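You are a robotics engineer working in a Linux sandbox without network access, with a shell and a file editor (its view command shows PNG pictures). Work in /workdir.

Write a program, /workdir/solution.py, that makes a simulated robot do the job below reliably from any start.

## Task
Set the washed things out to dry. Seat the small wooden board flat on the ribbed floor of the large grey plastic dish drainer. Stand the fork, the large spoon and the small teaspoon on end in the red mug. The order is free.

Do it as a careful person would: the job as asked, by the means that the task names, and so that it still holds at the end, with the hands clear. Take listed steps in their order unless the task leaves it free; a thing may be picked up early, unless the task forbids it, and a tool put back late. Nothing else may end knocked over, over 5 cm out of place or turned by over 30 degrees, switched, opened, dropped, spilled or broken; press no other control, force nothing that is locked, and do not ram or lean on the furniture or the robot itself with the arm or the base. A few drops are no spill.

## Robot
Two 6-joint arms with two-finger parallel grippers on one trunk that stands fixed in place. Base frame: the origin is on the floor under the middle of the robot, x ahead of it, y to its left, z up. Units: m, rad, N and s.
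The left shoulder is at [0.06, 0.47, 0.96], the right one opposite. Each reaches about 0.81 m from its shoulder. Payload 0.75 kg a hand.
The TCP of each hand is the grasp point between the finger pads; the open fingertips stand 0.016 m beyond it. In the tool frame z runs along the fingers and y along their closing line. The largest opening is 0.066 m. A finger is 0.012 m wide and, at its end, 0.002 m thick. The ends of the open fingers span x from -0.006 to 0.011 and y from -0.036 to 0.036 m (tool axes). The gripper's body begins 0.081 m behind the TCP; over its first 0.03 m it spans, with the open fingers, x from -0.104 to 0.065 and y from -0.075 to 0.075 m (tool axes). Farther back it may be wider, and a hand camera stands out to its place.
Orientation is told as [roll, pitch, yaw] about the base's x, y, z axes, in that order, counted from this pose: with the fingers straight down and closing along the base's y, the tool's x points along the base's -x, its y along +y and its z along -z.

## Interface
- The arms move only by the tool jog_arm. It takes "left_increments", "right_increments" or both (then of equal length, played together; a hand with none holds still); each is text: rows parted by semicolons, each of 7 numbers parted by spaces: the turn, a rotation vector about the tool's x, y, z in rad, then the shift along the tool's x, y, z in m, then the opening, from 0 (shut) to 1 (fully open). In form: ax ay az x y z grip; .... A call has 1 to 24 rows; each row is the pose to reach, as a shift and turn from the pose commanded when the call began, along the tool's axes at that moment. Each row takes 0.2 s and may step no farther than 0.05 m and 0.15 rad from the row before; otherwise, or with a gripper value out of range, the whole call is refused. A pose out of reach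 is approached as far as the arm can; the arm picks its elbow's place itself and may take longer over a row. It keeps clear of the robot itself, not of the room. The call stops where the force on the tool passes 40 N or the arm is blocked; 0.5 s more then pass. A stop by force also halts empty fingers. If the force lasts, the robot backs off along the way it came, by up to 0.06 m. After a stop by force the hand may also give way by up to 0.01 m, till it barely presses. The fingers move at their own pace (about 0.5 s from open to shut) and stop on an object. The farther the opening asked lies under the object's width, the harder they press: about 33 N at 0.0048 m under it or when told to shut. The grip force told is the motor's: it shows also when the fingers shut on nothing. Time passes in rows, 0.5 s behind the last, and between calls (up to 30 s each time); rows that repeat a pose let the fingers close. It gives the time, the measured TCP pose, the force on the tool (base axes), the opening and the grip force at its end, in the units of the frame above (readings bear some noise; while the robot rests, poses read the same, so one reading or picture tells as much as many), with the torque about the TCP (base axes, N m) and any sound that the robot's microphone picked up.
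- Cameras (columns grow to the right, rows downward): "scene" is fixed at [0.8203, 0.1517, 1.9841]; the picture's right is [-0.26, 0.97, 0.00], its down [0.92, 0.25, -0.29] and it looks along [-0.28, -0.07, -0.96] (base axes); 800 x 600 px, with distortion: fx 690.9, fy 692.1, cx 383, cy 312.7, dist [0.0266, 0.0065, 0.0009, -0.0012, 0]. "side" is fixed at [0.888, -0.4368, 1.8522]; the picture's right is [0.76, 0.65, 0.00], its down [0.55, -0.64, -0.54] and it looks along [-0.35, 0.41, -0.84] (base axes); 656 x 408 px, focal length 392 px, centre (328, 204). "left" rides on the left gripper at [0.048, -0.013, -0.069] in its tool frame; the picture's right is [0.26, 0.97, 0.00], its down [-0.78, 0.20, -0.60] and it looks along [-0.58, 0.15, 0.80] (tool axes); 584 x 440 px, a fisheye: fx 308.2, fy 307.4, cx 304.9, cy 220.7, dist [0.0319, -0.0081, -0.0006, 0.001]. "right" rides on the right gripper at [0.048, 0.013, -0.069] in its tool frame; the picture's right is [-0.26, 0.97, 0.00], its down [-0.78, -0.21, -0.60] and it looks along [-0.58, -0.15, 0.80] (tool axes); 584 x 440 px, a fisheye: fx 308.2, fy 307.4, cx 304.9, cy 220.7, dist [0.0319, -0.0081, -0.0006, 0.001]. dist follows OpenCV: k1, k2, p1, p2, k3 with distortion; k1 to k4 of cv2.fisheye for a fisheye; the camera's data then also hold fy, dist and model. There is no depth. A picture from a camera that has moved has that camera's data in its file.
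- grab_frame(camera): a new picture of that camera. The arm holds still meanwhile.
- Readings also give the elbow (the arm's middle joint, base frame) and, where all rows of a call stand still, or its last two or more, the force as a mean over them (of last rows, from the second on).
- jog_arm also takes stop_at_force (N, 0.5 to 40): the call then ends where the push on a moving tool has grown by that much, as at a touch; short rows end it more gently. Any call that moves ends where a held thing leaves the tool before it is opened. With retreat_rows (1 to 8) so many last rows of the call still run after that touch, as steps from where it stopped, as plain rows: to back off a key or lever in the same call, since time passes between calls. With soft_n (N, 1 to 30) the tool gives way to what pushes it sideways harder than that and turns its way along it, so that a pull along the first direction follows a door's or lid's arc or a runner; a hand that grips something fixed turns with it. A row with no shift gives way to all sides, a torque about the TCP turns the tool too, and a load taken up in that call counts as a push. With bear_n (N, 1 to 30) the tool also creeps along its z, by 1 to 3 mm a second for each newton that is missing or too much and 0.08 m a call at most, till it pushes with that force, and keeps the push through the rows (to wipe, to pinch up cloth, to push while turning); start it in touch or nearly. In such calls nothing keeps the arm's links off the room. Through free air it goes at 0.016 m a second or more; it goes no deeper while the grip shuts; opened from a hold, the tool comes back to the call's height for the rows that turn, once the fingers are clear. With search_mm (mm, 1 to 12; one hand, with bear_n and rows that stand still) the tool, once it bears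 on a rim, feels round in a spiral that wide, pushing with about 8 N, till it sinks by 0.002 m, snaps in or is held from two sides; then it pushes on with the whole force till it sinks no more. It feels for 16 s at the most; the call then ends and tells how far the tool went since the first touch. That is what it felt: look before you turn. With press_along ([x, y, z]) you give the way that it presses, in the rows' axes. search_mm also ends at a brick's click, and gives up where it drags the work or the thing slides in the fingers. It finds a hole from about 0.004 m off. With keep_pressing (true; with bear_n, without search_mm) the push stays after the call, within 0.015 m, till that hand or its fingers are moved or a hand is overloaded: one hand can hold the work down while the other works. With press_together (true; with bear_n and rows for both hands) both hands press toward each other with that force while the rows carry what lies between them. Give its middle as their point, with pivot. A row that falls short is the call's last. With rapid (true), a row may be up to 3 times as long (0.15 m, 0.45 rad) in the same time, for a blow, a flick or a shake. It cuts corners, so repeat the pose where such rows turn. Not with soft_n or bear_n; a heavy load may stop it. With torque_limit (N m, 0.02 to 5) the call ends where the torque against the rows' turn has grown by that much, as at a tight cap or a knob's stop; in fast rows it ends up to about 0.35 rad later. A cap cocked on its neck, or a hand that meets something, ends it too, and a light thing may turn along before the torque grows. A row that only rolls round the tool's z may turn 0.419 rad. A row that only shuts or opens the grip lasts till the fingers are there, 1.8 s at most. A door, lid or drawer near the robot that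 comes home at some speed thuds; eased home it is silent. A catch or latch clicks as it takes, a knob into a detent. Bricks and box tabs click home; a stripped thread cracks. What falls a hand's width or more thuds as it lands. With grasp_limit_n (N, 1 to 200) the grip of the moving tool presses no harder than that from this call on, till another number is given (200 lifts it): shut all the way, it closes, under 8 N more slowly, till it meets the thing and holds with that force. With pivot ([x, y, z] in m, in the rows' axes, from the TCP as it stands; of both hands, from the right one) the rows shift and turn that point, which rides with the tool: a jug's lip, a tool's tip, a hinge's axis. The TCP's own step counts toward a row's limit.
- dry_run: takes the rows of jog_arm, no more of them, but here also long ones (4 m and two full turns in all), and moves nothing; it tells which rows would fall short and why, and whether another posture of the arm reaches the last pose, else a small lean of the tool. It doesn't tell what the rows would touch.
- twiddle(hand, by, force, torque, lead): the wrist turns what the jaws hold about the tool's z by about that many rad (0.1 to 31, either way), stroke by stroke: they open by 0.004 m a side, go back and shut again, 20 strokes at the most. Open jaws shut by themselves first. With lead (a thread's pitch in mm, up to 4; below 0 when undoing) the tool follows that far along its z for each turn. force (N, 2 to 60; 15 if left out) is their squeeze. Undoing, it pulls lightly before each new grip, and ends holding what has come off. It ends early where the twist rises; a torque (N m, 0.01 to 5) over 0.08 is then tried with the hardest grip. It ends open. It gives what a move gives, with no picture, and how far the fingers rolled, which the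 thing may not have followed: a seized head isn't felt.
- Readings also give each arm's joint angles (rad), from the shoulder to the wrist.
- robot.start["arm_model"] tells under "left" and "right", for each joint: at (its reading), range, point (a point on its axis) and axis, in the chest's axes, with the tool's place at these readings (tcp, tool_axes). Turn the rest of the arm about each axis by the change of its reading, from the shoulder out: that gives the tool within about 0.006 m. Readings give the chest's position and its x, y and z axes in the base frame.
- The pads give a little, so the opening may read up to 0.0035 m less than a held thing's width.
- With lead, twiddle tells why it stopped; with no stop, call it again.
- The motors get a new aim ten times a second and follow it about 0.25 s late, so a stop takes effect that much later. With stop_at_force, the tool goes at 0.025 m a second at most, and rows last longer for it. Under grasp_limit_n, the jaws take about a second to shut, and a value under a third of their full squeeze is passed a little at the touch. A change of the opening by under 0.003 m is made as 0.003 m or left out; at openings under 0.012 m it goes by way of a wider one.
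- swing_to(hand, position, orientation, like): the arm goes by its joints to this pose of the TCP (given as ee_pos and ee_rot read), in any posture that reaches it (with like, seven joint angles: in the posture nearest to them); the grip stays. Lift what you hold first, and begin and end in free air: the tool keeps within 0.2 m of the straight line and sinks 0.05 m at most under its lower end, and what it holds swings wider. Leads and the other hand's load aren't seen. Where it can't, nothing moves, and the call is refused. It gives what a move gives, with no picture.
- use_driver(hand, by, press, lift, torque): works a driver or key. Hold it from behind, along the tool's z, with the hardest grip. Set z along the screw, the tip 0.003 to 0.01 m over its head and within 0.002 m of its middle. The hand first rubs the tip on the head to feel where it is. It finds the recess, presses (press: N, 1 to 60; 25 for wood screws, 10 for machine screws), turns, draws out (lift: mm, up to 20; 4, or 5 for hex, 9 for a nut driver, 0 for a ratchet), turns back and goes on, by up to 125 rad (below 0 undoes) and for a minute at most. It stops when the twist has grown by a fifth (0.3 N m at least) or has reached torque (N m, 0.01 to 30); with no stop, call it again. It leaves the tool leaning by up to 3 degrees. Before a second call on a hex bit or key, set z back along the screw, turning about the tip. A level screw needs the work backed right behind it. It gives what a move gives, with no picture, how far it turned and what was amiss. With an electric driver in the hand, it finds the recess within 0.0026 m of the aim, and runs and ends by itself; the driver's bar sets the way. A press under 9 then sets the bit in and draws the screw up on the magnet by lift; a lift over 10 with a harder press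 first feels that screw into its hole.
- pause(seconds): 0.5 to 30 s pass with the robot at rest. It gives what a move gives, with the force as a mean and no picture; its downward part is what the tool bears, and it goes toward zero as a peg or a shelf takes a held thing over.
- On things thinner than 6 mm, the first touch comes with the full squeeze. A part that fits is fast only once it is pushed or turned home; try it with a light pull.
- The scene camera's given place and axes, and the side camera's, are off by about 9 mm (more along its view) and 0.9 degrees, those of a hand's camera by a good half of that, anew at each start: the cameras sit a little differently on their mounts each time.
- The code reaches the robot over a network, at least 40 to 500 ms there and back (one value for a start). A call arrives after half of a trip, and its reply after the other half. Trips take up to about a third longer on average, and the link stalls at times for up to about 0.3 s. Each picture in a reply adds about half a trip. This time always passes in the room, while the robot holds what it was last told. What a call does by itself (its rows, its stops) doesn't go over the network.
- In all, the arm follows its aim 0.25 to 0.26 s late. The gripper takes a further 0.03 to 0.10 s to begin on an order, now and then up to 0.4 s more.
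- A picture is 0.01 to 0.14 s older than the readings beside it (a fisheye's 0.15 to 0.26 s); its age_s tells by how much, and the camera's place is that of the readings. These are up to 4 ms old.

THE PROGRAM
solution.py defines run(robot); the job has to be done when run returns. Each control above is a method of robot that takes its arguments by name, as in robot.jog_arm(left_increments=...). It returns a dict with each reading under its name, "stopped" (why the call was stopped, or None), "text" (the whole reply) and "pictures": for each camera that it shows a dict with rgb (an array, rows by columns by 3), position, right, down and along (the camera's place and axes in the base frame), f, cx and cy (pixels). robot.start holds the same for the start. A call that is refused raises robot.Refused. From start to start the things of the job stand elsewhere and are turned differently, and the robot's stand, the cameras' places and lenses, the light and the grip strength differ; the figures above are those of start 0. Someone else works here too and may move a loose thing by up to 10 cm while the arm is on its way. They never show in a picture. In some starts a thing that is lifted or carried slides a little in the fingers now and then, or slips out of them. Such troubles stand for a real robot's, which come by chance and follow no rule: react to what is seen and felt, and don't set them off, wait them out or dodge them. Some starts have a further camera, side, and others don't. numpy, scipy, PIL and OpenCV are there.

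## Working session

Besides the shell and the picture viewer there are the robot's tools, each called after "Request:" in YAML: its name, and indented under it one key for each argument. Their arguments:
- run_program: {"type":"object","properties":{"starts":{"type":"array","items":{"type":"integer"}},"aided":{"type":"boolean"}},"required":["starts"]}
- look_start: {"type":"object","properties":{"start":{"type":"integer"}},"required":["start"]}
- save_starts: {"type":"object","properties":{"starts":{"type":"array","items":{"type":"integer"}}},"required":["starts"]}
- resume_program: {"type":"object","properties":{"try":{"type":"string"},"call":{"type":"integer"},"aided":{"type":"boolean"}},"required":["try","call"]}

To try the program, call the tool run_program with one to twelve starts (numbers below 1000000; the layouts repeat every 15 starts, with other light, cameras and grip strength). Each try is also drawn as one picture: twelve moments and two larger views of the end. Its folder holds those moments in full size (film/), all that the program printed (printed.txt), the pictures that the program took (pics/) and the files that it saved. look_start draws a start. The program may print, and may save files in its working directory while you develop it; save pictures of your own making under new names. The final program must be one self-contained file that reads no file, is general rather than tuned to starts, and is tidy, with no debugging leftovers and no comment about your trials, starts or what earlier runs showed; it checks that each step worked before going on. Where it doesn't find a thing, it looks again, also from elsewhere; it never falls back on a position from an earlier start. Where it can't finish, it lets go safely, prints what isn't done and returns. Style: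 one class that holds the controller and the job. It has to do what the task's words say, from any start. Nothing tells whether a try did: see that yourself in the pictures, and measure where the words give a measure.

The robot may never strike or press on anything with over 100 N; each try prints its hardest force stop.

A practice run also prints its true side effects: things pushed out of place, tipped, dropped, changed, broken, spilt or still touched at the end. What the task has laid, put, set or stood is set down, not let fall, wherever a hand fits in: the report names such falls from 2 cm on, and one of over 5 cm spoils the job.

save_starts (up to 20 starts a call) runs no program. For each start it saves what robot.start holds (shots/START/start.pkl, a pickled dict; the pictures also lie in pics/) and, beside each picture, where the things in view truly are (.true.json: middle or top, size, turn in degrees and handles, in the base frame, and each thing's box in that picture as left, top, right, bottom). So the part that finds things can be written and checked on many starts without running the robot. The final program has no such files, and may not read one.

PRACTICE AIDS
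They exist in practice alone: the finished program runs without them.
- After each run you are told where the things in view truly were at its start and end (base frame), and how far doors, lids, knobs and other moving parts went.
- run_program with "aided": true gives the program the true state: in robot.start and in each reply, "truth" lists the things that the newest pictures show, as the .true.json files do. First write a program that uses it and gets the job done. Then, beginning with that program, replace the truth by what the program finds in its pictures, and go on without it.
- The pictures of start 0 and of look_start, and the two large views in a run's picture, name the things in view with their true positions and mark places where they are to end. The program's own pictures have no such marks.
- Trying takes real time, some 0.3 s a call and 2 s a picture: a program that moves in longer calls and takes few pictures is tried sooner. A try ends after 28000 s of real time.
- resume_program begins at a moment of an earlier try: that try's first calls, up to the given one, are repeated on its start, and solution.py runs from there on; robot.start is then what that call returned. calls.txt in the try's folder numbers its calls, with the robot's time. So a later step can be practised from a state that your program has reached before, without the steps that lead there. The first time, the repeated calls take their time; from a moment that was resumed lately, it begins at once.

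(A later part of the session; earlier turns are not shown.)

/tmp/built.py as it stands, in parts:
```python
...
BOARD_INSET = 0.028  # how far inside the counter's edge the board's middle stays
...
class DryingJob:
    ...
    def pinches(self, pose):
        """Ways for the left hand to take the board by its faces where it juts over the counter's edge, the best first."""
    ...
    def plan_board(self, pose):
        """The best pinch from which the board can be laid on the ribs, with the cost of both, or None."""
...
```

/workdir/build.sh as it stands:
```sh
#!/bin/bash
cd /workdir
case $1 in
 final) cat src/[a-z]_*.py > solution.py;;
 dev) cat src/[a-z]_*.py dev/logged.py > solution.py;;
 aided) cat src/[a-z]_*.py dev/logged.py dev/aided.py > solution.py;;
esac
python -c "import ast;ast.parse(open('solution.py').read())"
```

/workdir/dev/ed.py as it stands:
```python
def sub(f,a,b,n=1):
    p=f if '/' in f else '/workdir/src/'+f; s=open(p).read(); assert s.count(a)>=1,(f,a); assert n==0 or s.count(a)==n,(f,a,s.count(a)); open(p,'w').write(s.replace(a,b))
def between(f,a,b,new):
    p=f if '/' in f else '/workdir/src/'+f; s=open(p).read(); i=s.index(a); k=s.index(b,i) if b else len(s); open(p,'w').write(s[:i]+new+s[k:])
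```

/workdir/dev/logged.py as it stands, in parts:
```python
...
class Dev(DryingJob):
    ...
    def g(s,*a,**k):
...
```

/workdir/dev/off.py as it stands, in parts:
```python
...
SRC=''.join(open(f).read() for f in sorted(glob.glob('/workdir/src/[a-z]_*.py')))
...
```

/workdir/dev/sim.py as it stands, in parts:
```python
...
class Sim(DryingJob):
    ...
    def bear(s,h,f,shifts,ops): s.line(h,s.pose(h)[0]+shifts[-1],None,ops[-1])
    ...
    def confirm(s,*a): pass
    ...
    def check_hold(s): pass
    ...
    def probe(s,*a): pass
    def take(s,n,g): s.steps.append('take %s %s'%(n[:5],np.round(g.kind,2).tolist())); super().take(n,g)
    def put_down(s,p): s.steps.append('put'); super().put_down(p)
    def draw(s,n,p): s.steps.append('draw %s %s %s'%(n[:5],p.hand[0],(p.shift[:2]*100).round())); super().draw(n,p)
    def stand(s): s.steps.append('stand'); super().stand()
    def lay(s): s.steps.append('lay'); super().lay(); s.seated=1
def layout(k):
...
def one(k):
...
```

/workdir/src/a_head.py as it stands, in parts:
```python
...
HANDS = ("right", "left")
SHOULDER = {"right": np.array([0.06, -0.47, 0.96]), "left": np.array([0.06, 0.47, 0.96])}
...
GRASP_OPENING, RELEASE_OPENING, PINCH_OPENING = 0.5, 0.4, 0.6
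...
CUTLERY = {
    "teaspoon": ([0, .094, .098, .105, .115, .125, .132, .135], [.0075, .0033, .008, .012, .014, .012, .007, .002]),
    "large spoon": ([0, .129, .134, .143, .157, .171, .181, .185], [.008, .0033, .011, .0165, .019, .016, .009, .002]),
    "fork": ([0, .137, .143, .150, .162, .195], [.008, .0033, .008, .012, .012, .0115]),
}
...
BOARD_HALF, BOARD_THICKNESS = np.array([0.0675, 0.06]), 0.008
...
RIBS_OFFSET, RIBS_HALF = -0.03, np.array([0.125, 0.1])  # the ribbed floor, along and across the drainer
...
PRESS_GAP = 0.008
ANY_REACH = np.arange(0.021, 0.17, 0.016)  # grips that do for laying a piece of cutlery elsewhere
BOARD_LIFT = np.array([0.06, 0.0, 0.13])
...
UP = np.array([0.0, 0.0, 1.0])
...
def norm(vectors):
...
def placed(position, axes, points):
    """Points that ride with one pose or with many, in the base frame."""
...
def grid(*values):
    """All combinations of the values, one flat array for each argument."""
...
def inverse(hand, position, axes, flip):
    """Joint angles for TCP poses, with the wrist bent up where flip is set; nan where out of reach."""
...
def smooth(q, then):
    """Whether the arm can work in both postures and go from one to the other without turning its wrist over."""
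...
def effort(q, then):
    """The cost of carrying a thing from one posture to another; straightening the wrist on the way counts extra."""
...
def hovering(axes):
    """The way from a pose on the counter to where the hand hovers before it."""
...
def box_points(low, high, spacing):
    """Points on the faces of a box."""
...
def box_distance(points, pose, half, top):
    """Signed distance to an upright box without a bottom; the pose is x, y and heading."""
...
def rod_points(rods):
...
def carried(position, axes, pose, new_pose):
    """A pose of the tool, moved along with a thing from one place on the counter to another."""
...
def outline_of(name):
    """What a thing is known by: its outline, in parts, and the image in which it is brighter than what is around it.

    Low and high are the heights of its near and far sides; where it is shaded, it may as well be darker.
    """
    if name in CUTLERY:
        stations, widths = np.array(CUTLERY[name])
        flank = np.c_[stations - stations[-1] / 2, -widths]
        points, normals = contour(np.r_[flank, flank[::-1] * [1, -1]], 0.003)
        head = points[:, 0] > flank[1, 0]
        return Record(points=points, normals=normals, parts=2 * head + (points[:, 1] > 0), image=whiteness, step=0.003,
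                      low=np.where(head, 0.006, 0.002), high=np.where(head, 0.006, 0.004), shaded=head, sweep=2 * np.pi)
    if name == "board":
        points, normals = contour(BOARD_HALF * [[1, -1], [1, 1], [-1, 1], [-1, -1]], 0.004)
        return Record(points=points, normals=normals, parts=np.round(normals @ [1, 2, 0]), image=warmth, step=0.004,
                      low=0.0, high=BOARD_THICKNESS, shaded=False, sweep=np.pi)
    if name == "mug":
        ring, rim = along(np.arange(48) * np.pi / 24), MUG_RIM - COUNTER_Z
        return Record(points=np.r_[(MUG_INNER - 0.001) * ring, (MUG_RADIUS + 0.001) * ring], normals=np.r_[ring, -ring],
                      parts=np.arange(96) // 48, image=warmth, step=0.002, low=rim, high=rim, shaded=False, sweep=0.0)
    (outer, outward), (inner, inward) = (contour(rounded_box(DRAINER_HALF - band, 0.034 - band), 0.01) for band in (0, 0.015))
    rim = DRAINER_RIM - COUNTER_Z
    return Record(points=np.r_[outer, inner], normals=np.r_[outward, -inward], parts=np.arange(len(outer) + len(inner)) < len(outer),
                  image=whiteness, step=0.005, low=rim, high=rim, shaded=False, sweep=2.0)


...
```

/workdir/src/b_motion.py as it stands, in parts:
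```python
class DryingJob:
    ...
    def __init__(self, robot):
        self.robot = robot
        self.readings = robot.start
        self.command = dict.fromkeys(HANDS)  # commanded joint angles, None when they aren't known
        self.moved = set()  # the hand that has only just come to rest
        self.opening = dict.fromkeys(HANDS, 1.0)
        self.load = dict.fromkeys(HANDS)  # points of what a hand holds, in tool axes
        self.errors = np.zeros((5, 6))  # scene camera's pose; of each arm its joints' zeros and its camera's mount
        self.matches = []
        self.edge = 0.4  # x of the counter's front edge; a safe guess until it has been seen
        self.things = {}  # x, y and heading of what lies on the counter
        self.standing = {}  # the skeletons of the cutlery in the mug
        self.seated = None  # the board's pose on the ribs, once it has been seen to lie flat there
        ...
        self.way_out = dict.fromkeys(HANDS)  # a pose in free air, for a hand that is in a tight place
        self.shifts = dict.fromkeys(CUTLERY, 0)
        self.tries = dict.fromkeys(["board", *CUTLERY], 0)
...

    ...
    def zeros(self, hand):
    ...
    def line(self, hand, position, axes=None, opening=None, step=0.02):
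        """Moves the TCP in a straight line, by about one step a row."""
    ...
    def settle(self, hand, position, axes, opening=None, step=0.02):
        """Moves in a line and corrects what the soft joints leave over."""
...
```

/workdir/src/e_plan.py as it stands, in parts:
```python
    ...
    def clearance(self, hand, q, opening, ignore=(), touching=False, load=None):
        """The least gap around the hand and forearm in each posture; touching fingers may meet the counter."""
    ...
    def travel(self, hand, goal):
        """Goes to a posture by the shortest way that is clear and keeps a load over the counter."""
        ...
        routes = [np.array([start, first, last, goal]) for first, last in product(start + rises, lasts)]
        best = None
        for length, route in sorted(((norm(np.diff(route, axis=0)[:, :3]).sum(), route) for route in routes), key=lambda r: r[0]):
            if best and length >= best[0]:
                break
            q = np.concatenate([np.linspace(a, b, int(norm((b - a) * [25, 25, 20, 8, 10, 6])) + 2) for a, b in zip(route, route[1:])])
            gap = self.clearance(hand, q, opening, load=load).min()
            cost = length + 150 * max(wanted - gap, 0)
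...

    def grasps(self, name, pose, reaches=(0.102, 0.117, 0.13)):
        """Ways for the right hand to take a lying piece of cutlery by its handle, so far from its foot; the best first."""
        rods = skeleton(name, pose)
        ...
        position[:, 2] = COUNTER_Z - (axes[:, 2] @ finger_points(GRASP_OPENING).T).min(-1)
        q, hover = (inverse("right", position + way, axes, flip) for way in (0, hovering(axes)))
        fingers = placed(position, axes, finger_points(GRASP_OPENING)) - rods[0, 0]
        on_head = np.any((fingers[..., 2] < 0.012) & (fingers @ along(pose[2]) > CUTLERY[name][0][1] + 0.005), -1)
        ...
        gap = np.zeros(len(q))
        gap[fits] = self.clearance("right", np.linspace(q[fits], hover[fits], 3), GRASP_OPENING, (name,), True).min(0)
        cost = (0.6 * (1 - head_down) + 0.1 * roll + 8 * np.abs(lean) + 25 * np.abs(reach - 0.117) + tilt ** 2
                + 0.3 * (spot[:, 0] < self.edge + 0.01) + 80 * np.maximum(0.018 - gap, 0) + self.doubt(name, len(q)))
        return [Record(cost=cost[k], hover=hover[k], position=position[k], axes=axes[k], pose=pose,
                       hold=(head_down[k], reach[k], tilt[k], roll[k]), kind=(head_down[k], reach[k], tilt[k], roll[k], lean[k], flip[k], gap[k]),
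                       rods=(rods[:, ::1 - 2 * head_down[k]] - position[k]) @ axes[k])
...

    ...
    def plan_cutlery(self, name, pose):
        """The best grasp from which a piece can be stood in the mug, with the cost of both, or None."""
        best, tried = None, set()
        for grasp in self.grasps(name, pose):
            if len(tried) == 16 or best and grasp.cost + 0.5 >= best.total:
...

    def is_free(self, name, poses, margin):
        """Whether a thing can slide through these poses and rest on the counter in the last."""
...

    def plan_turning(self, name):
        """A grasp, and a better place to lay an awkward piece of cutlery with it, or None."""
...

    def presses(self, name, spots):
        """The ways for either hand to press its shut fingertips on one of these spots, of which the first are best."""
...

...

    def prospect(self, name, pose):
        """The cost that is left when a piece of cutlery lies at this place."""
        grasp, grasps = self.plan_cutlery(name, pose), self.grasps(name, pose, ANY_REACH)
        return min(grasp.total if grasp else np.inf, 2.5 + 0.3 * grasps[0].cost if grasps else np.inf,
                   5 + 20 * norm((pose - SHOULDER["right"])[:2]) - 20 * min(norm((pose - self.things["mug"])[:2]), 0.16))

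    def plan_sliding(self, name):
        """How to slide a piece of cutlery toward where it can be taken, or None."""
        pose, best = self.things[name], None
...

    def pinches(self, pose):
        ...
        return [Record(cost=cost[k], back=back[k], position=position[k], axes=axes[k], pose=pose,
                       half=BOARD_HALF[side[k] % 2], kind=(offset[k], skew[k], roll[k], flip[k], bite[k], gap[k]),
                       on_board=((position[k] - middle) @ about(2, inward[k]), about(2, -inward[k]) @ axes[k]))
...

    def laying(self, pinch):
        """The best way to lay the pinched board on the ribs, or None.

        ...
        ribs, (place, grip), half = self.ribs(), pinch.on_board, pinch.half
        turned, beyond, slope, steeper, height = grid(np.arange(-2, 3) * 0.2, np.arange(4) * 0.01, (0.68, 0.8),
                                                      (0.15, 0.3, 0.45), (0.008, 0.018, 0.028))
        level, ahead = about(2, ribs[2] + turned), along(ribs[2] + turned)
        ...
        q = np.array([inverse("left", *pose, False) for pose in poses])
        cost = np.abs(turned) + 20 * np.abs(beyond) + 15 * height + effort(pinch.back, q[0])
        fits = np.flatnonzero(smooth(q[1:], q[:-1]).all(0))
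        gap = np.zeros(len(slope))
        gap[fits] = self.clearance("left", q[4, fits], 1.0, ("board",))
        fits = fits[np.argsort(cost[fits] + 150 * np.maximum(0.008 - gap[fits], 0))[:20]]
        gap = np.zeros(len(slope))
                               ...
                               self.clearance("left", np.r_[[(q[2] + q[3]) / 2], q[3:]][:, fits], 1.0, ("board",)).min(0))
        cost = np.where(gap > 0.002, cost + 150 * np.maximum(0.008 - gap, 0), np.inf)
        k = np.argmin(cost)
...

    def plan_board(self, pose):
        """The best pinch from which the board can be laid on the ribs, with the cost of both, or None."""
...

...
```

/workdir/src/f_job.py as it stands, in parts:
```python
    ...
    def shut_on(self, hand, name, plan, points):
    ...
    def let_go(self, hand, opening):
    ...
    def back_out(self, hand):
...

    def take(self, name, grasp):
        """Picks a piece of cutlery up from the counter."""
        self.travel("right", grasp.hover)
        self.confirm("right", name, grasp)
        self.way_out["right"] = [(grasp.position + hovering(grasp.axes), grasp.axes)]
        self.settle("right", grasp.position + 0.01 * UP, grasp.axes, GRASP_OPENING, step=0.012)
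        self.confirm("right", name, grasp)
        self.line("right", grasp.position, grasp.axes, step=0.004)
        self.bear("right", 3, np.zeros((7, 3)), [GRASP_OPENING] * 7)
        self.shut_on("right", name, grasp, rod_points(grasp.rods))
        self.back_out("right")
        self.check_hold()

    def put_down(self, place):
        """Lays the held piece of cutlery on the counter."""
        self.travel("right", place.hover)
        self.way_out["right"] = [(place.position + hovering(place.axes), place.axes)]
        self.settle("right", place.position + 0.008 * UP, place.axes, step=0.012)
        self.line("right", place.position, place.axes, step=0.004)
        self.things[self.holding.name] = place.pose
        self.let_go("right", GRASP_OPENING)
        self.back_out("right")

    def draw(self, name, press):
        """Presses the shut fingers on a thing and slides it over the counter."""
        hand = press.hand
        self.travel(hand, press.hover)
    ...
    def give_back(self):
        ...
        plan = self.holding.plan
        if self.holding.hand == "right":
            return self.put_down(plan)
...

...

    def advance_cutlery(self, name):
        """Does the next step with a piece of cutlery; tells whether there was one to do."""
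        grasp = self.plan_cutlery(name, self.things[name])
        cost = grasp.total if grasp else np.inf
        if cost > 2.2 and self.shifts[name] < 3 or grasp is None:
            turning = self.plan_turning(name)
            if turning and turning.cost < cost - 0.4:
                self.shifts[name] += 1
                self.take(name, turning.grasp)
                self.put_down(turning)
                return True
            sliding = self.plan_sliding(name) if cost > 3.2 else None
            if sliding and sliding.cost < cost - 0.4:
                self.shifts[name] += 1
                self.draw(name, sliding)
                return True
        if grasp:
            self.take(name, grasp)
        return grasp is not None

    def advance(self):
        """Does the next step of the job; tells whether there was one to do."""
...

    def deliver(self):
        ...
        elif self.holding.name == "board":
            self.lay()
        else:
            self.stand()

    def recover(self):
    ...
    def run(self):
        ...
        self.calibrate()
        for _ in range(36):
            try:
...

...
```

View /workdir/pics/b.png

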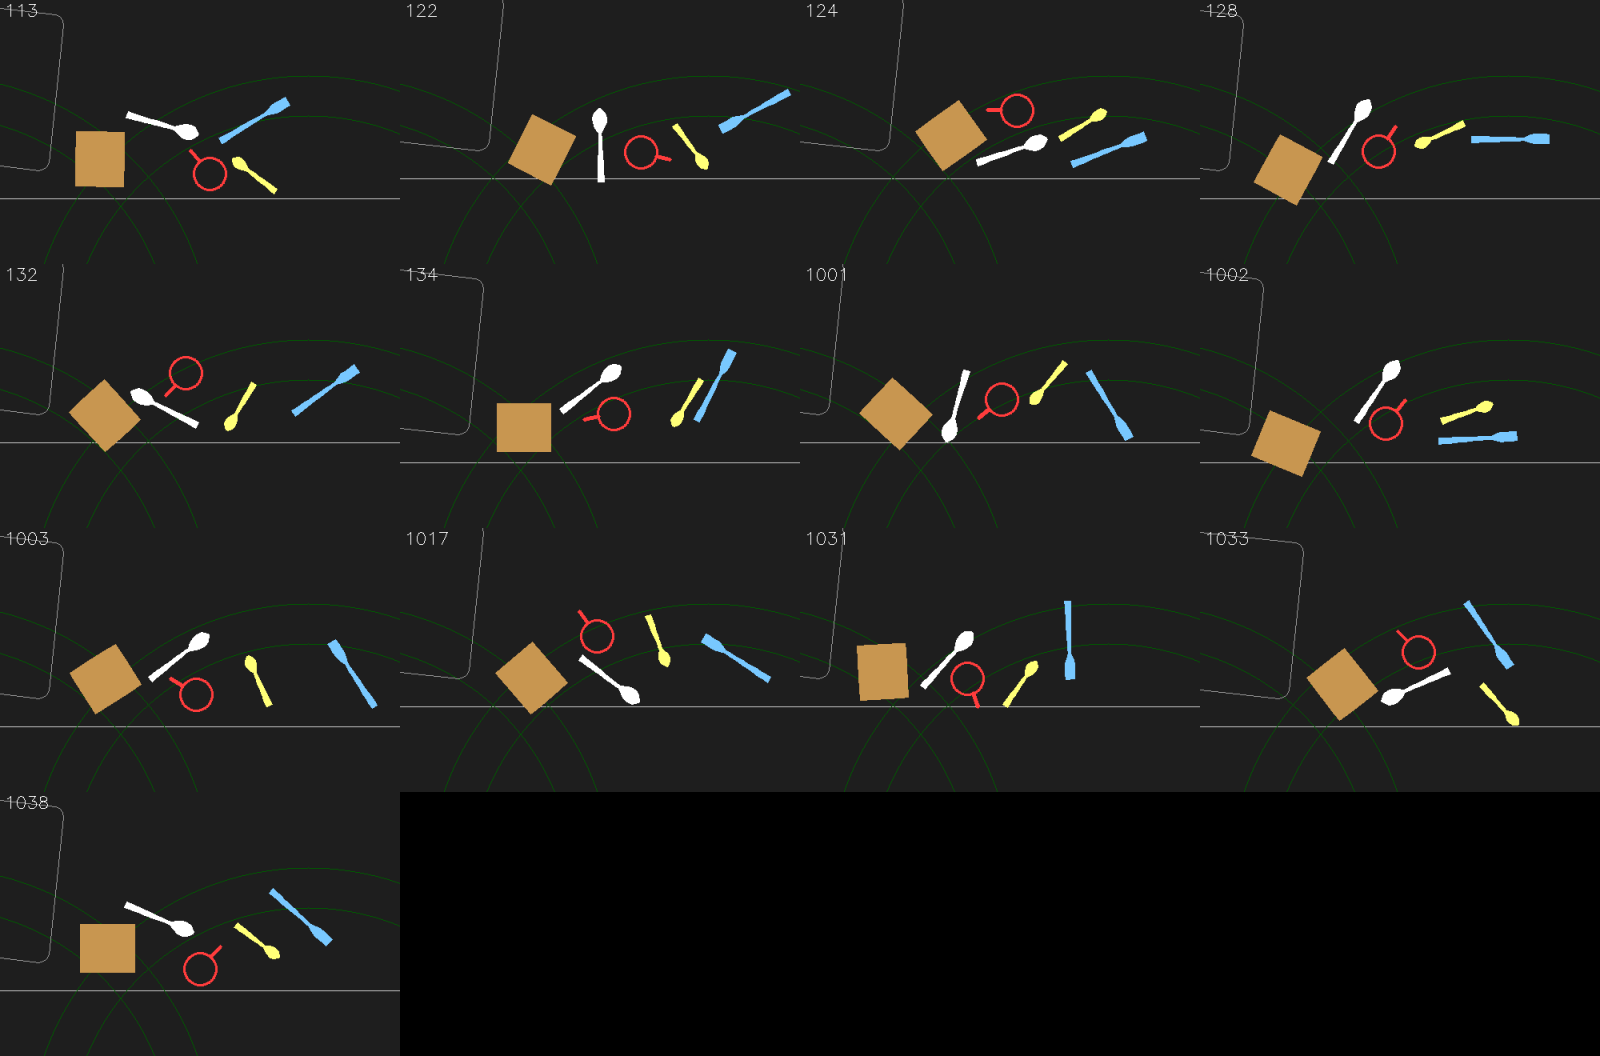

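```bash
cd /workdir && export PYTHONPATH=$PYTHONPATH:/workdir; python - <<'E'
import tools_m
from sim import *
R=pickle.load(open('/tmp/sim.pkl','rb'))
for k,left,steps,notes,t in R:
    if left: print(k,left,[x[:24] for x in steps if x.startswith('draw') or left[0][:5] in x])
for k in (122,124,132,1001,1017,1033):
    T,e=layout(k); j=Sim({n:T[n] for n in ('drainer','mug','board')},e); p=T['board']; print(k,p,e,T['drainer'])
    for aside in np.arange(-5,6,2)*.02:
        pl=np.array([e+BOARD_INSET,p[1]+aside,p[2]]); P=j.pinches(pl); a=j.plan_board(pl); print('   %.2f'%pl[1],len(P),a and round(a.total,1),end='')
    print()
E
```

```text
113 ['large spoon'] ['draw board l [-7.  0.]']
122 ['board'] ['draw teasp r [-2. -3.]']
124 ['board'] []
128 ['large spoon'] ['draw board l [-4.  0.]', 'draw large r [-7.  4.]', 'draw large r [-3.  2.]', 'draw large l [0. 4.]', 'draw large l [-0. -4.]', 'draw large l [0. 4.]', 'draw large l [-0. -4.]', 'draw large l [0. 4.]', 'draw large l [-0. -4.]', 'draw large l [0. 4.]', 'draw large l [-0. -4.]']
132 ['board'] []
134 ['large spoon'] ['draw board r [-6.  0.]', 'draw large r [-4.  7.]', 'draw large r [-7.  4.]', 'draw large r [-2.  3.]', 'draw large r [ 2. -3.]', 'draw large r [-2.  3.]', 'draw large r [ 2. -3.]', 'draw large r [-2.  3.]', 'draw large r [ 2. -3.]', 'draw large r [-2.  3.]', 'draw large r [ 2. -3.]']
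1001 ['board'] ['draw teasp r [-8.  0.]']
1002 ['large spoon'] ['draw board l [-2.  0.]']
1003 ['large spoon'] ['draw board l [-9.  0.]']
1017 ['board'] ['draw teasp r [-7. -4.]']
1031 ['large spoon'] ['draw board l [-6.  0.]']
1033 ['board'] []
1038 ['large spoon'] ['draw board l [-8.  0.]']
122 [ 0.575 -0.055  2.669] 0.5027 [ 0.782  0.212 -0.105]
   -0.15 25 None   -0.11 63 None   -0.07 82 None   -0.03 103 None   0.01 120 None   0.05 120 None
124 [ 0.611 -0.078 -0.95 ] 0.5027 [ 0.782  0.212 -0.105]
   -0.18 7 None   -0.14 23 None   -0.10 30 None   -0.06 28 None   -0.02 38 None   0.02 52 None
132 [0.57  0.038 0.74 ] 0.5027 [ 0.782  0.312 -0.105]
   -0.06 34 None   -0.02 34 None   0.02 41 None   0.06 53 None   0.10 64 None   0.14 70 None
1001 [0.575 0.06  0.817] 0.5027 [ 0.782  0.362 -0.105]
   -0.04 41 None   0.00 41 None   0.04 49 None   0.08 54 None   0.12 66 None   0.16 74 None
1017 [ 0.575 -0.029  0.706] 0.5027 [ 0.782  0.262 -0.105]
   -0.13 17 None   -0.09 31 None   -0.05 32 None   -0.01 33 None   0.03 46 None   0.07 59 None
1033 [ 0.559 -0.056  0.66 ] 0.4527 [ 0.732  0.212 -0.105]
   -0.16 20 None   -0.12 27 None   -0.08 27 None   -0.04 33 None   0.00 44 3.4   0.04 61 3.5
```

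```bash
cd /workdir && export PYTHONPATH=$PYTHONPATH:/workdir; python - <<'E'
import tools_m
from ed import *
sub('e_plan.py','''    def grasps(self, name, pose, reaches=(0.102, 0.117, 0.13)):
        """Ways for the right hand to take''','''    def grasps(self, hand, name, pose, reaches):
        """Ways for a hand to take''')
sub('e_plan.py','''(inverse("right", position + way, axes, flip) for way in (0, hovering(axes)))
        fingers''','''(inverse(hand, position + way, axes, flip) for way in (0, hovering(axes)))
        fingers''')
sub('e_plan.py','self.clearance("right", np.linspace(q[fits], hover[fits], 3)','self.clearance(hand, np.linspace(q[fits], hover[fits], 3)')
sub('e_plan.py','Record(cost=cost[k], hover=hover[k], position=position[k], axes=axes[k], pose=pose,\n','Record(cost=cost[k], hand=hand, hover=hover[k], position=position[k], axes=axes[k], pose=pose, place=None,\n')
sub('e_plan.py','for grasp in self.grasps(name, pose):','for grasp in self.grasps("right", name, pose, STANDING_REACH):')
sub('a_head.py','ANY_REACH =','STANDING_REACH = (0.102, 0.117, 0.13)  # how far from its foot a piece of cutlery is held to be stood in the mug\nANY_REACH =')
between('e_plan.py','    def plan_turning','    def presses','''    def plan_turning(self, hand, name):
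        """A grasp with a better place to lay an awkward piece of cutlery, and the cost of what follows; or None."""
        pose, best, tried = self.things[name], None, 0
        grasps = self.grasps(hand, name, pose, ANY_REACH)[:60]
        x, y, side = grid(self.edge + np.arange(2, 7) * 0.035, np.arange(-10, 2) * 0.05, np.arange(-6, 7) * 0.2)
        places = np.c_[x, y, np.arctan2(y - SHOULDER["right"][1], x - SHOULDER["right"][0]) + side]
        remote = np.maximum(norm(places[:, :2] - SHOULDER["right"][:2]) - 0.56, 0)
        order = np.argsort(4 * norm(places[:, :2] - pose[:2]) + 0.6 * np.abs(side) + 10 * remote + self.random.uniform(0, 0.5, len(x)))
        for place in places[order] if grasps else ():
            position, axes = carried(np.array([g.position for g in grasps]), np.array([g.axes for g in grasps]), pose, place)
            flip = np.array([g.hover[4] < 0 for g in grasps])
            q, hover = (inverse(hand, position + way, axes, flip) for way in (0, hovering(axes)))
            fits = np.flatnonzero(smooth(q, hover))[:5]
            for k in fits if len(fits) and self.is_free(name, [place], 0.03) else ():
                if self.clearance(hand, np.array([q[k], hover[k]]), GRASP_OPENING, (name,), True).min() > 0.012:
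                    after, tried = self.plan_cutlery(name, place), tried + 1
                    if after and (best is None or after.total + 0.3 * grasps[k].cost < best.total):
                        best, grasps[k].total = grasps[k], after.total + 0.3 * grasps[k].cost
                        best.place = Record(pose=place, hover=hover[k], position=position[k], axes=axes[k])
                    break
            if tried >= (8 if best else 30):
                break
        return best

''')
between('e_plan.py','    def prospect','    def plan_sliding','''    def prospect(self, name, pose):
        """About the cost that is left when a piece of cutlery lies at this place; more where it has lain before."""
        costs = [5 + 20 * norm((pose - SHOULDER["right"])[:2]) - 20 * min(norm((pose - self.things["mug"])[:2]), 0.16)]
        costs += [grasp.total for grasp in [self.plan_cutlery(name, pose)] if grasp]
        costs += [2.5 + 2 * k + 0.3 * grasp.cost for k, hand in enumerate(HANDS) for grasp in self.grasps(hand, name, pose, ANY_REACH)[:1]]
        return min(costs) + 4 * sum(norm((pose - earlier)[:2]) < 0.025 for earlier in self.shifted[name])

''')
sub('b_motion.py','self.shifts = dict.fromkeys(CUTLERY, 0)','self.shifted = {name: [] for name in CUTLERY}  # the places that each piece has been moved away from')
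between('f_job.py','    def take(self','    def draw(','''    def take(self, name, grasp):
        """Picks a piece of cutlery up from the counter."""
        hand = grasp.hand
        self.travel(hand, grasp.hover)
        self.confirm(hand, name, grasp)
        self.way_out[hand] = [(grasp.position + hovering(grasp.axes), grasp.axes)]
        self.settle(hand, grasp.position + 0.01 * UP, grasp.axes, GRASP_OPENING, step=0.012)
        self.confirm(hand, name, grasp)
        self.line(hand, grasp.position, grasp.axes, step=0.004)
        self.bear(hand, 3, np.zeros((7, 3)), [GRASP_OPENING] * 7)
        self.shut_on(hand, name, grasp, rod_points(grasp.rods))
        self.back_out(hand)
        self.check_hold()

    def put_down(self, place):
        """Lays the held piece of cutlery on the counter."""
        hand = self.holding.hand
        self.travel(hand, place.hover)
        self.way_out[hand] = [(place.position + hovering(place.axes), place.axes)]
        self.settle(hand, place.position + 0.008 * UP, place.axes, step=0.012)
        self.line(hand, place.position, place.axes, step=0.004)
        self.things[self.holding.name] = place.pose
        self.let_go(hand, GRASP_OPENING)
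        self.back_out(hand)

''')
sub('f_job.py','if self.holding.hand == "right":','if self.holding.name in CUTLERY:')
between('f_job.py','    def advance_cutlery','    def advance(','''    def advance_cutlery(self, name):
        """Does the next step with a piece of cutlery, which is first moved if it lies awkwardly; tells whether there was one."""
        grasp = self.plan_cutlery(name, self.things[name])
        cost = np.inf if grasp is None else grasp.total if len(self.shifted[name]) < 3 else 0.0
        for hand, limit in (("right", 2.2), ("left", 3.2)):
            turning = cost > limit and self.plan_turning(hand, name)
            if turning and turning.total < cost - 0.4:
                self.shifted[name].append(self.things[name])
                self.take(name, turning)
                return True
        sliding = cost > 3.2 and self.plan_sliding(name)
        if sliding and sliding.cost < cost - 0.4:
            self.shifted[name].append(self.things[name])
            self.draw(name, sliding)
        elif grasp:
            self.take(name, grasp)
        return bool(sliding or grasp)

''')
sub('f_job.py','''            self.lay()
        else:''','''            self.lay()
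        elif self.holding.plan.place:
            self.put_down(self.holding.plan.place)
        else:''')
sub('e_plan.py','''        turned, beyond, slope, steeper, height = grid(np.arange(-2, 3) * 0.2, np.arange(4) * 0.01, (0.68, 0.8),
''','''        turned, beyond, slope, steeper, height = grid(np.arange(-5, 6) * 0.2, np.arange(-4, 3) * 0.01, (0.68, 0.8),
''')
sub('e_plan.py','''        cost = np.abs(turned) + 20 * np.abs(beyond) + 15 * height + effort(pinch.back, q[0])
        fits = np.flatnonzero(smooth(q[1:], q[:-1]).all(0))
''','''        cost = np.abs(turned) + 15 * np.abs(beyond + 0.01) + 15 * height + effort(pinch.back, q[0])
        corners = placed(middle, level, box_points([-half, -0.0675, 0], [half + 0.02, 0.0675, 0], 1))
        fits = np.flatnonzero(smooth(q[1:], q[:-1]).all(0) & (box_distance(corners, ribs, RIBS_HALF, 2.0).max(-1) < 0.003))
''')
sub('e_plan.py','''        best = None
        for pinch in self.pinches(pose)[:8]:
            laying = self.laying(pinch)
            if laying and (best is None or pinch.cost + laying.cost < best.total):
                best, pinch.total = pinch, pinch.cost + laying.cost
''','''        best, tried = None, []
        for pinch in self.pinches(pose):
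            if len(tried) == 16 or best and pinch.cost + 0.7 >= best.total:
                break
            if tried.count(pinch.hold) < 2:
                tried.append(pinch.hold)
                laying = self.laying(pinch)
                if laying and (best is None or pinch.cost + laying.cost < best.total):
                    best, pinch.total = pinch, pinch.cost + laying.cost
''')
sub('e_plan.py','half=BOARD_HALF[side[k] % 2], kind','half=BOARD_HALF[side[k] % 2], hold=(side[k], skew[k], roll[k]), kind')
sub('f_job.py','range(36)','range(48)')
sub('dev/sim.py',"'take %s %s'%(n[:5],","'take %s %s %s'%(n[:5],g.hand[0],")
sub('dev/sim.py',"s.steps.append('lay');","s.steps.append('lay %s'%np.round(s.laying(s.holding.plan).kind,3));")
E
timeout 570 python dev/sim.py "[113,122,124,128,132,134,1001,1002,1003,1017,1031,1033,1038]+list(range(15))" | cut -c1-200; python - <<'E'
import pickle
R=pickle.load(open('/tmp/sim.pkl','rb'))
for k,left,steps,notes,t in R: print(k,'%.0fs'%t,[x[:12] if x[0]!='l' else x for x in steps if x.startswith('lay') or (k>20 and 'large' in x)])
E
```

```text
113 ['large spoon'] 8 16s [] 
122 ['board'] 8 21s [] 
124 ['board'] 6 10s [] 
132 ['board'] 8 25s [] 
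1001 ['board'] 8 25s [] 
1002 ['large spoon'] 6 7s [] 
1003 ['large spoon'] 6 6s [] 
1017 ['board'] 8 22s [] 
1038 ['large spoon'] 8 8s [] 
fail 9 of 28 mean steps 8.75 cpu 11.04761732614286
113 16s ['lay [0.    0.01  0.8   0.3   0.008 0.005]']
122 21s ['take large r']
124 10s ['take large r']
128 13s ['lay [0.    0.01  0.8   0.3   0.028 0.011]', 'take large l', 'take large r']
132 25s ['take large r']
134 14s ['lay [0.    0.02  0.8   0.15  0.028 0.013]', 'draw large r', 'take large l', 'take large r']
1001 25s ['take large r']
1002 7s ['lay [0.    0.    0.8   0.3   0.028 0.009]']
1003 6s ['lay [0.    0.01  0.8   0.3   0.018 0.01 ]']
1017 22s ['take large r']
1031 5s ['lay [0.    0.02  0.68  0.15  0.028 0.003]', 'take large l', 'take large r']
1033 8s ['lay [-1.    -0.01   0.8    0.3    0.028  0.006]', 'take large r', 'take large r']
1038 8s ['lay [0.    0.    0.8   0.3   0.028 0.01 ]']
0 7s ['lay [0.    0.01  0.8   0.3   0.008 0.005]']
1 7s ['lay [0.    0.01  0.8   0.3   0.008 0.005]']
2 14s ['lay [0.    0.01  0.8   0.3   0.028 0.009]']
3 9s ['lay [0.    0.    0.8   0.3   0.028 0.009]']
4 7s ['lay [0.    0.    0.8   0.3   0.028 0.009]']
5 6s ['lay [0.    0.02  0.68  0.15  0.028 0.002]']
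6 5s ['lay [0.    0.    0.8   0.3   0.028 0.01 ]']
7 12s ['lay [0.    0.01  0.8   0.3   0.018 0.01 ]']
8 9s ['lay [0.    0.    0.8   0.3   0.028 0.01 ]']
9 8s ['lay [0.    0.01  0.8   0.3   0.028 0.011]']
10 14s ['lay [-0.2    0.01   0.8    0.3    0.028  0.008]']
11 6s ['lay [0.    0.01  0.8   0.3   0.028 0.009]']
12 6s ['lay [0.    0.02  0.8   0.3   0.018 0.01 ]']
13 13s ['lay [0.    0.01  0.8   0.3   0.028 0.009]']
14 5s ['lay [0.    0.02  0.68  0.15  0.028 0.003]']
```

```bash
cd /workdir && export PYTHONPATH=$PYTHONPATH:/workdir; cat > t_.py <<'E'
import tools_m
from sim import *
import inspect,textwrap
src=textwrap.dedent(SRC[SRC.index('    def laying('):SRC.index('    def plan_board(')])
src=src.replace("    gap = np.zeros(len(slope))\n    gap[fits] = self.clearance(\"left\", q[4","    DBG.append([smooth(q[1:],q[:-1]).sum(1),len(fits)])\n    gap = np.zeros(len(slope))\n    gap[fits] = self.clearance(\"left\", q[4").replace("    cost = np.where(gap > 0.002","    DBG[-1].append(gap[fits].max() if len(fits) else None)\n    cost = np.where(gap > 0.002")
DBG=[]; exec(src); Sim.laying=laying
for k in (122,132,1001,1017):
    T,e=layout(k); j=Sim({n:T[n] for n in ('drainer','mug','board')},e); p=T['board']; print(k,p,e,T['drainer'])
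    pl=np.array([e+BOARD_INSET,p[1]+.04,p[2]])
    for P in j.pinches(pl)[:40:8]: j.laying(P); print('   ',np.round(P.kind,3),round(P.cost,2),DBG[-1])
E
python t_.py
```

```text
122 [ 0.575 -0.055  2.669] 0.5027 [ 0.782  0.212 -0.105]
    [-0.012  0.    -1.571  1.     0.026  0.011] 0.25 [array([270, 387,  66,  66,  73]), 43, -0.012193050788737558]
    [-0.024  0.    -1.571  1.     0.026  0.013] 0.43 [array([261, 387,  71,  71,  76]), 41, -0.012193050788737891]
    [ 0.     0.17  -1.571  1.     0.025  0.006] 0.6 [array([279, 396,  71,  71,  77]), 40, -0.008246272038707148]
    [-0.036  0.     1.571  1.     0.026  0.017] 0.61 [array([288, 414,  78,  78,  83]), 43, -0.01219305078873767]
    [ 0.    -0.17  -1.571  0.     0.026  0.006] 0.68 [array([279, 405,  68,  68,  77]), 59, -0.011197231173932565]
132 [0.57  0.038 0.74 ] 0.5027 [ 0.782  0.312 -0.105]
    [-0.036  0.     1.571  1.     0.026  0.008] 0.57 [array([558, 702, 190, 190, 190]), 149, -0.004601703188890305]
    [-0.036  0.34   1.571  1.     0.026  0.012] 0.99 [array([639, 684, 307, 339, 326]), 152, -0.00039938617834633927]
    [ 0.024 -0.51  -1.571  0.     0.026  0.011] 1.14 [array([648, 684, 407, 491, 444]), 218, -0.0022753070478094273]
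    [ 0.024 -0.68  -1.571  1.     0.026  0.012] 1.3 [array([639, 639, 444, 542, 567]), 217, -0.01218142004303932]
    [-0.036  0.51  -1.571  0.     0.026  0.012] 1.4 [array([648, 666, 400, 400, 407]), 172, -0.0008513787526797101]
1001 [0.575 0.06  0.817] 0.5027 [ 0.782  0.362 -0.105]
    [-0.036  0.     1.571  1.     0.026  0.01 ] 0.54 [array([648, 765, 255, 260, 249]), 211, 0.0007560697609940992]
    [ 0.024 -0.34   1.571  0.     0.026  0.009] 0.92 [array([702, 873, 462, 462, 423]), 251, -0.0035740700252457347]
    [ 0.036 -0.34  -1.571  1.     0.026  0.015] 1.11 [array([675, 738, 431, 503, 454]), 247, -0.0046164365288519915]
    [-0.036  0.51  -1.571  1.     0.026  0.013] 1.23 [array([720, 756, 507, 507, 511]), 250, -0.0008513787526801542]
    [ 0.036 -0.51  -1.571  0.     0.026  0.016] 1.32 [array([675, 666, 464, 560, 571]), 235, -0.0008185812754731847]
1017 [ 0.575 -0.029  0.706] 0.5027 [ 0.782  0.262 -0.105]
    [-0.036  0.     1.571  1.     0.026  0.007] 0.61 [array([450, 585, 115, 115, 121]), 86, -0.007513240117922981]
    [-0.036  0.34  -1.571  0.     0.026  0.01 ] 1.21 [array([549, 639, 222, 222, 221]), 100, -0.004566486636096712]
    [-0.036  0.51   1.571  0.     0.026  0.011] 1.39 [array([558, 576, 278, 278, 291]), 90, -0.009988111330575533]
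    [ 0.036 -0.68   1.571  1.     0.026  0.017] 1.49 [array([729, 774, 565, 577, 581]), 235, -0.004944381423535843]
    [-0.024  0.51  -1.571  1.     0.022  0.006] 1.72 [array([567, 594, 257, 257, 269]), 95, -0.00701591470795504]
```

```bash
cd /workdir && export PYTHONPATH=$PYTHONPATH:/workdir; python - <<'E'
import tools_m
from ed import *
sub('e_plan.py','(0.15, 0.3, 0.45), (0.008, 0.018, 0.028))','np.arange(4) * 0.15, (0.008, 0.018, 0.028, 0.042))')
sub('e_plan.py','+ 15 * height + effort(pinch.back, q[0])','+ 15 * height + 1.5 * (height > 0.03) + effort(pinch.back, q[0])')
sub('e_plan.py','150 * np.maximum(0.008 - gap[fits], 0))[:20]]','150 * np.maximum(0.008 - gap[fits], 0) + 9 * (gap[fits] < 0.002))[:30]]')
E
timeout 570 python dev/sim.py "[122,124,132,1001,1017,5,14,0]" | cut -c1-200; python - <<'E'
import pickle
R=pickle.load(open('/tmp/sim.pkl','rb'))
for k,left,steps,notes,t in R: print(k,'%.0fs'%t,[x for x in steps if x.startswith('lay')])
E
./build.sh dev
```

```text
122 ['board'] 8 27s [] 
fail 1 of 8 mean steps 8.875 cpu 11.63445678225
122 27s []
124 5s ['lay [-1.    -0.01   0.8    0.15   0.042  0.005]']
132 12s ['lay [-0.2    0.01   0.8    0.     0.042  0.002]']
1001 10s ['lay [ 0.    -0.01   0.8    0.15   0.042  0.004]']
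1017 13s ['lay [-0.8   -0.01   0.8    0.15   0.042  0.004]']
5 9s ['lay [0.    0.02  0.68  0.15  0.028 0.002]']
14 7s ['lay [0.    0.02  0.68  0.15  0.028 0.003]']
0 10s ['lay [0.    0.01  0.8   0.3   0.008 0.005]']
```

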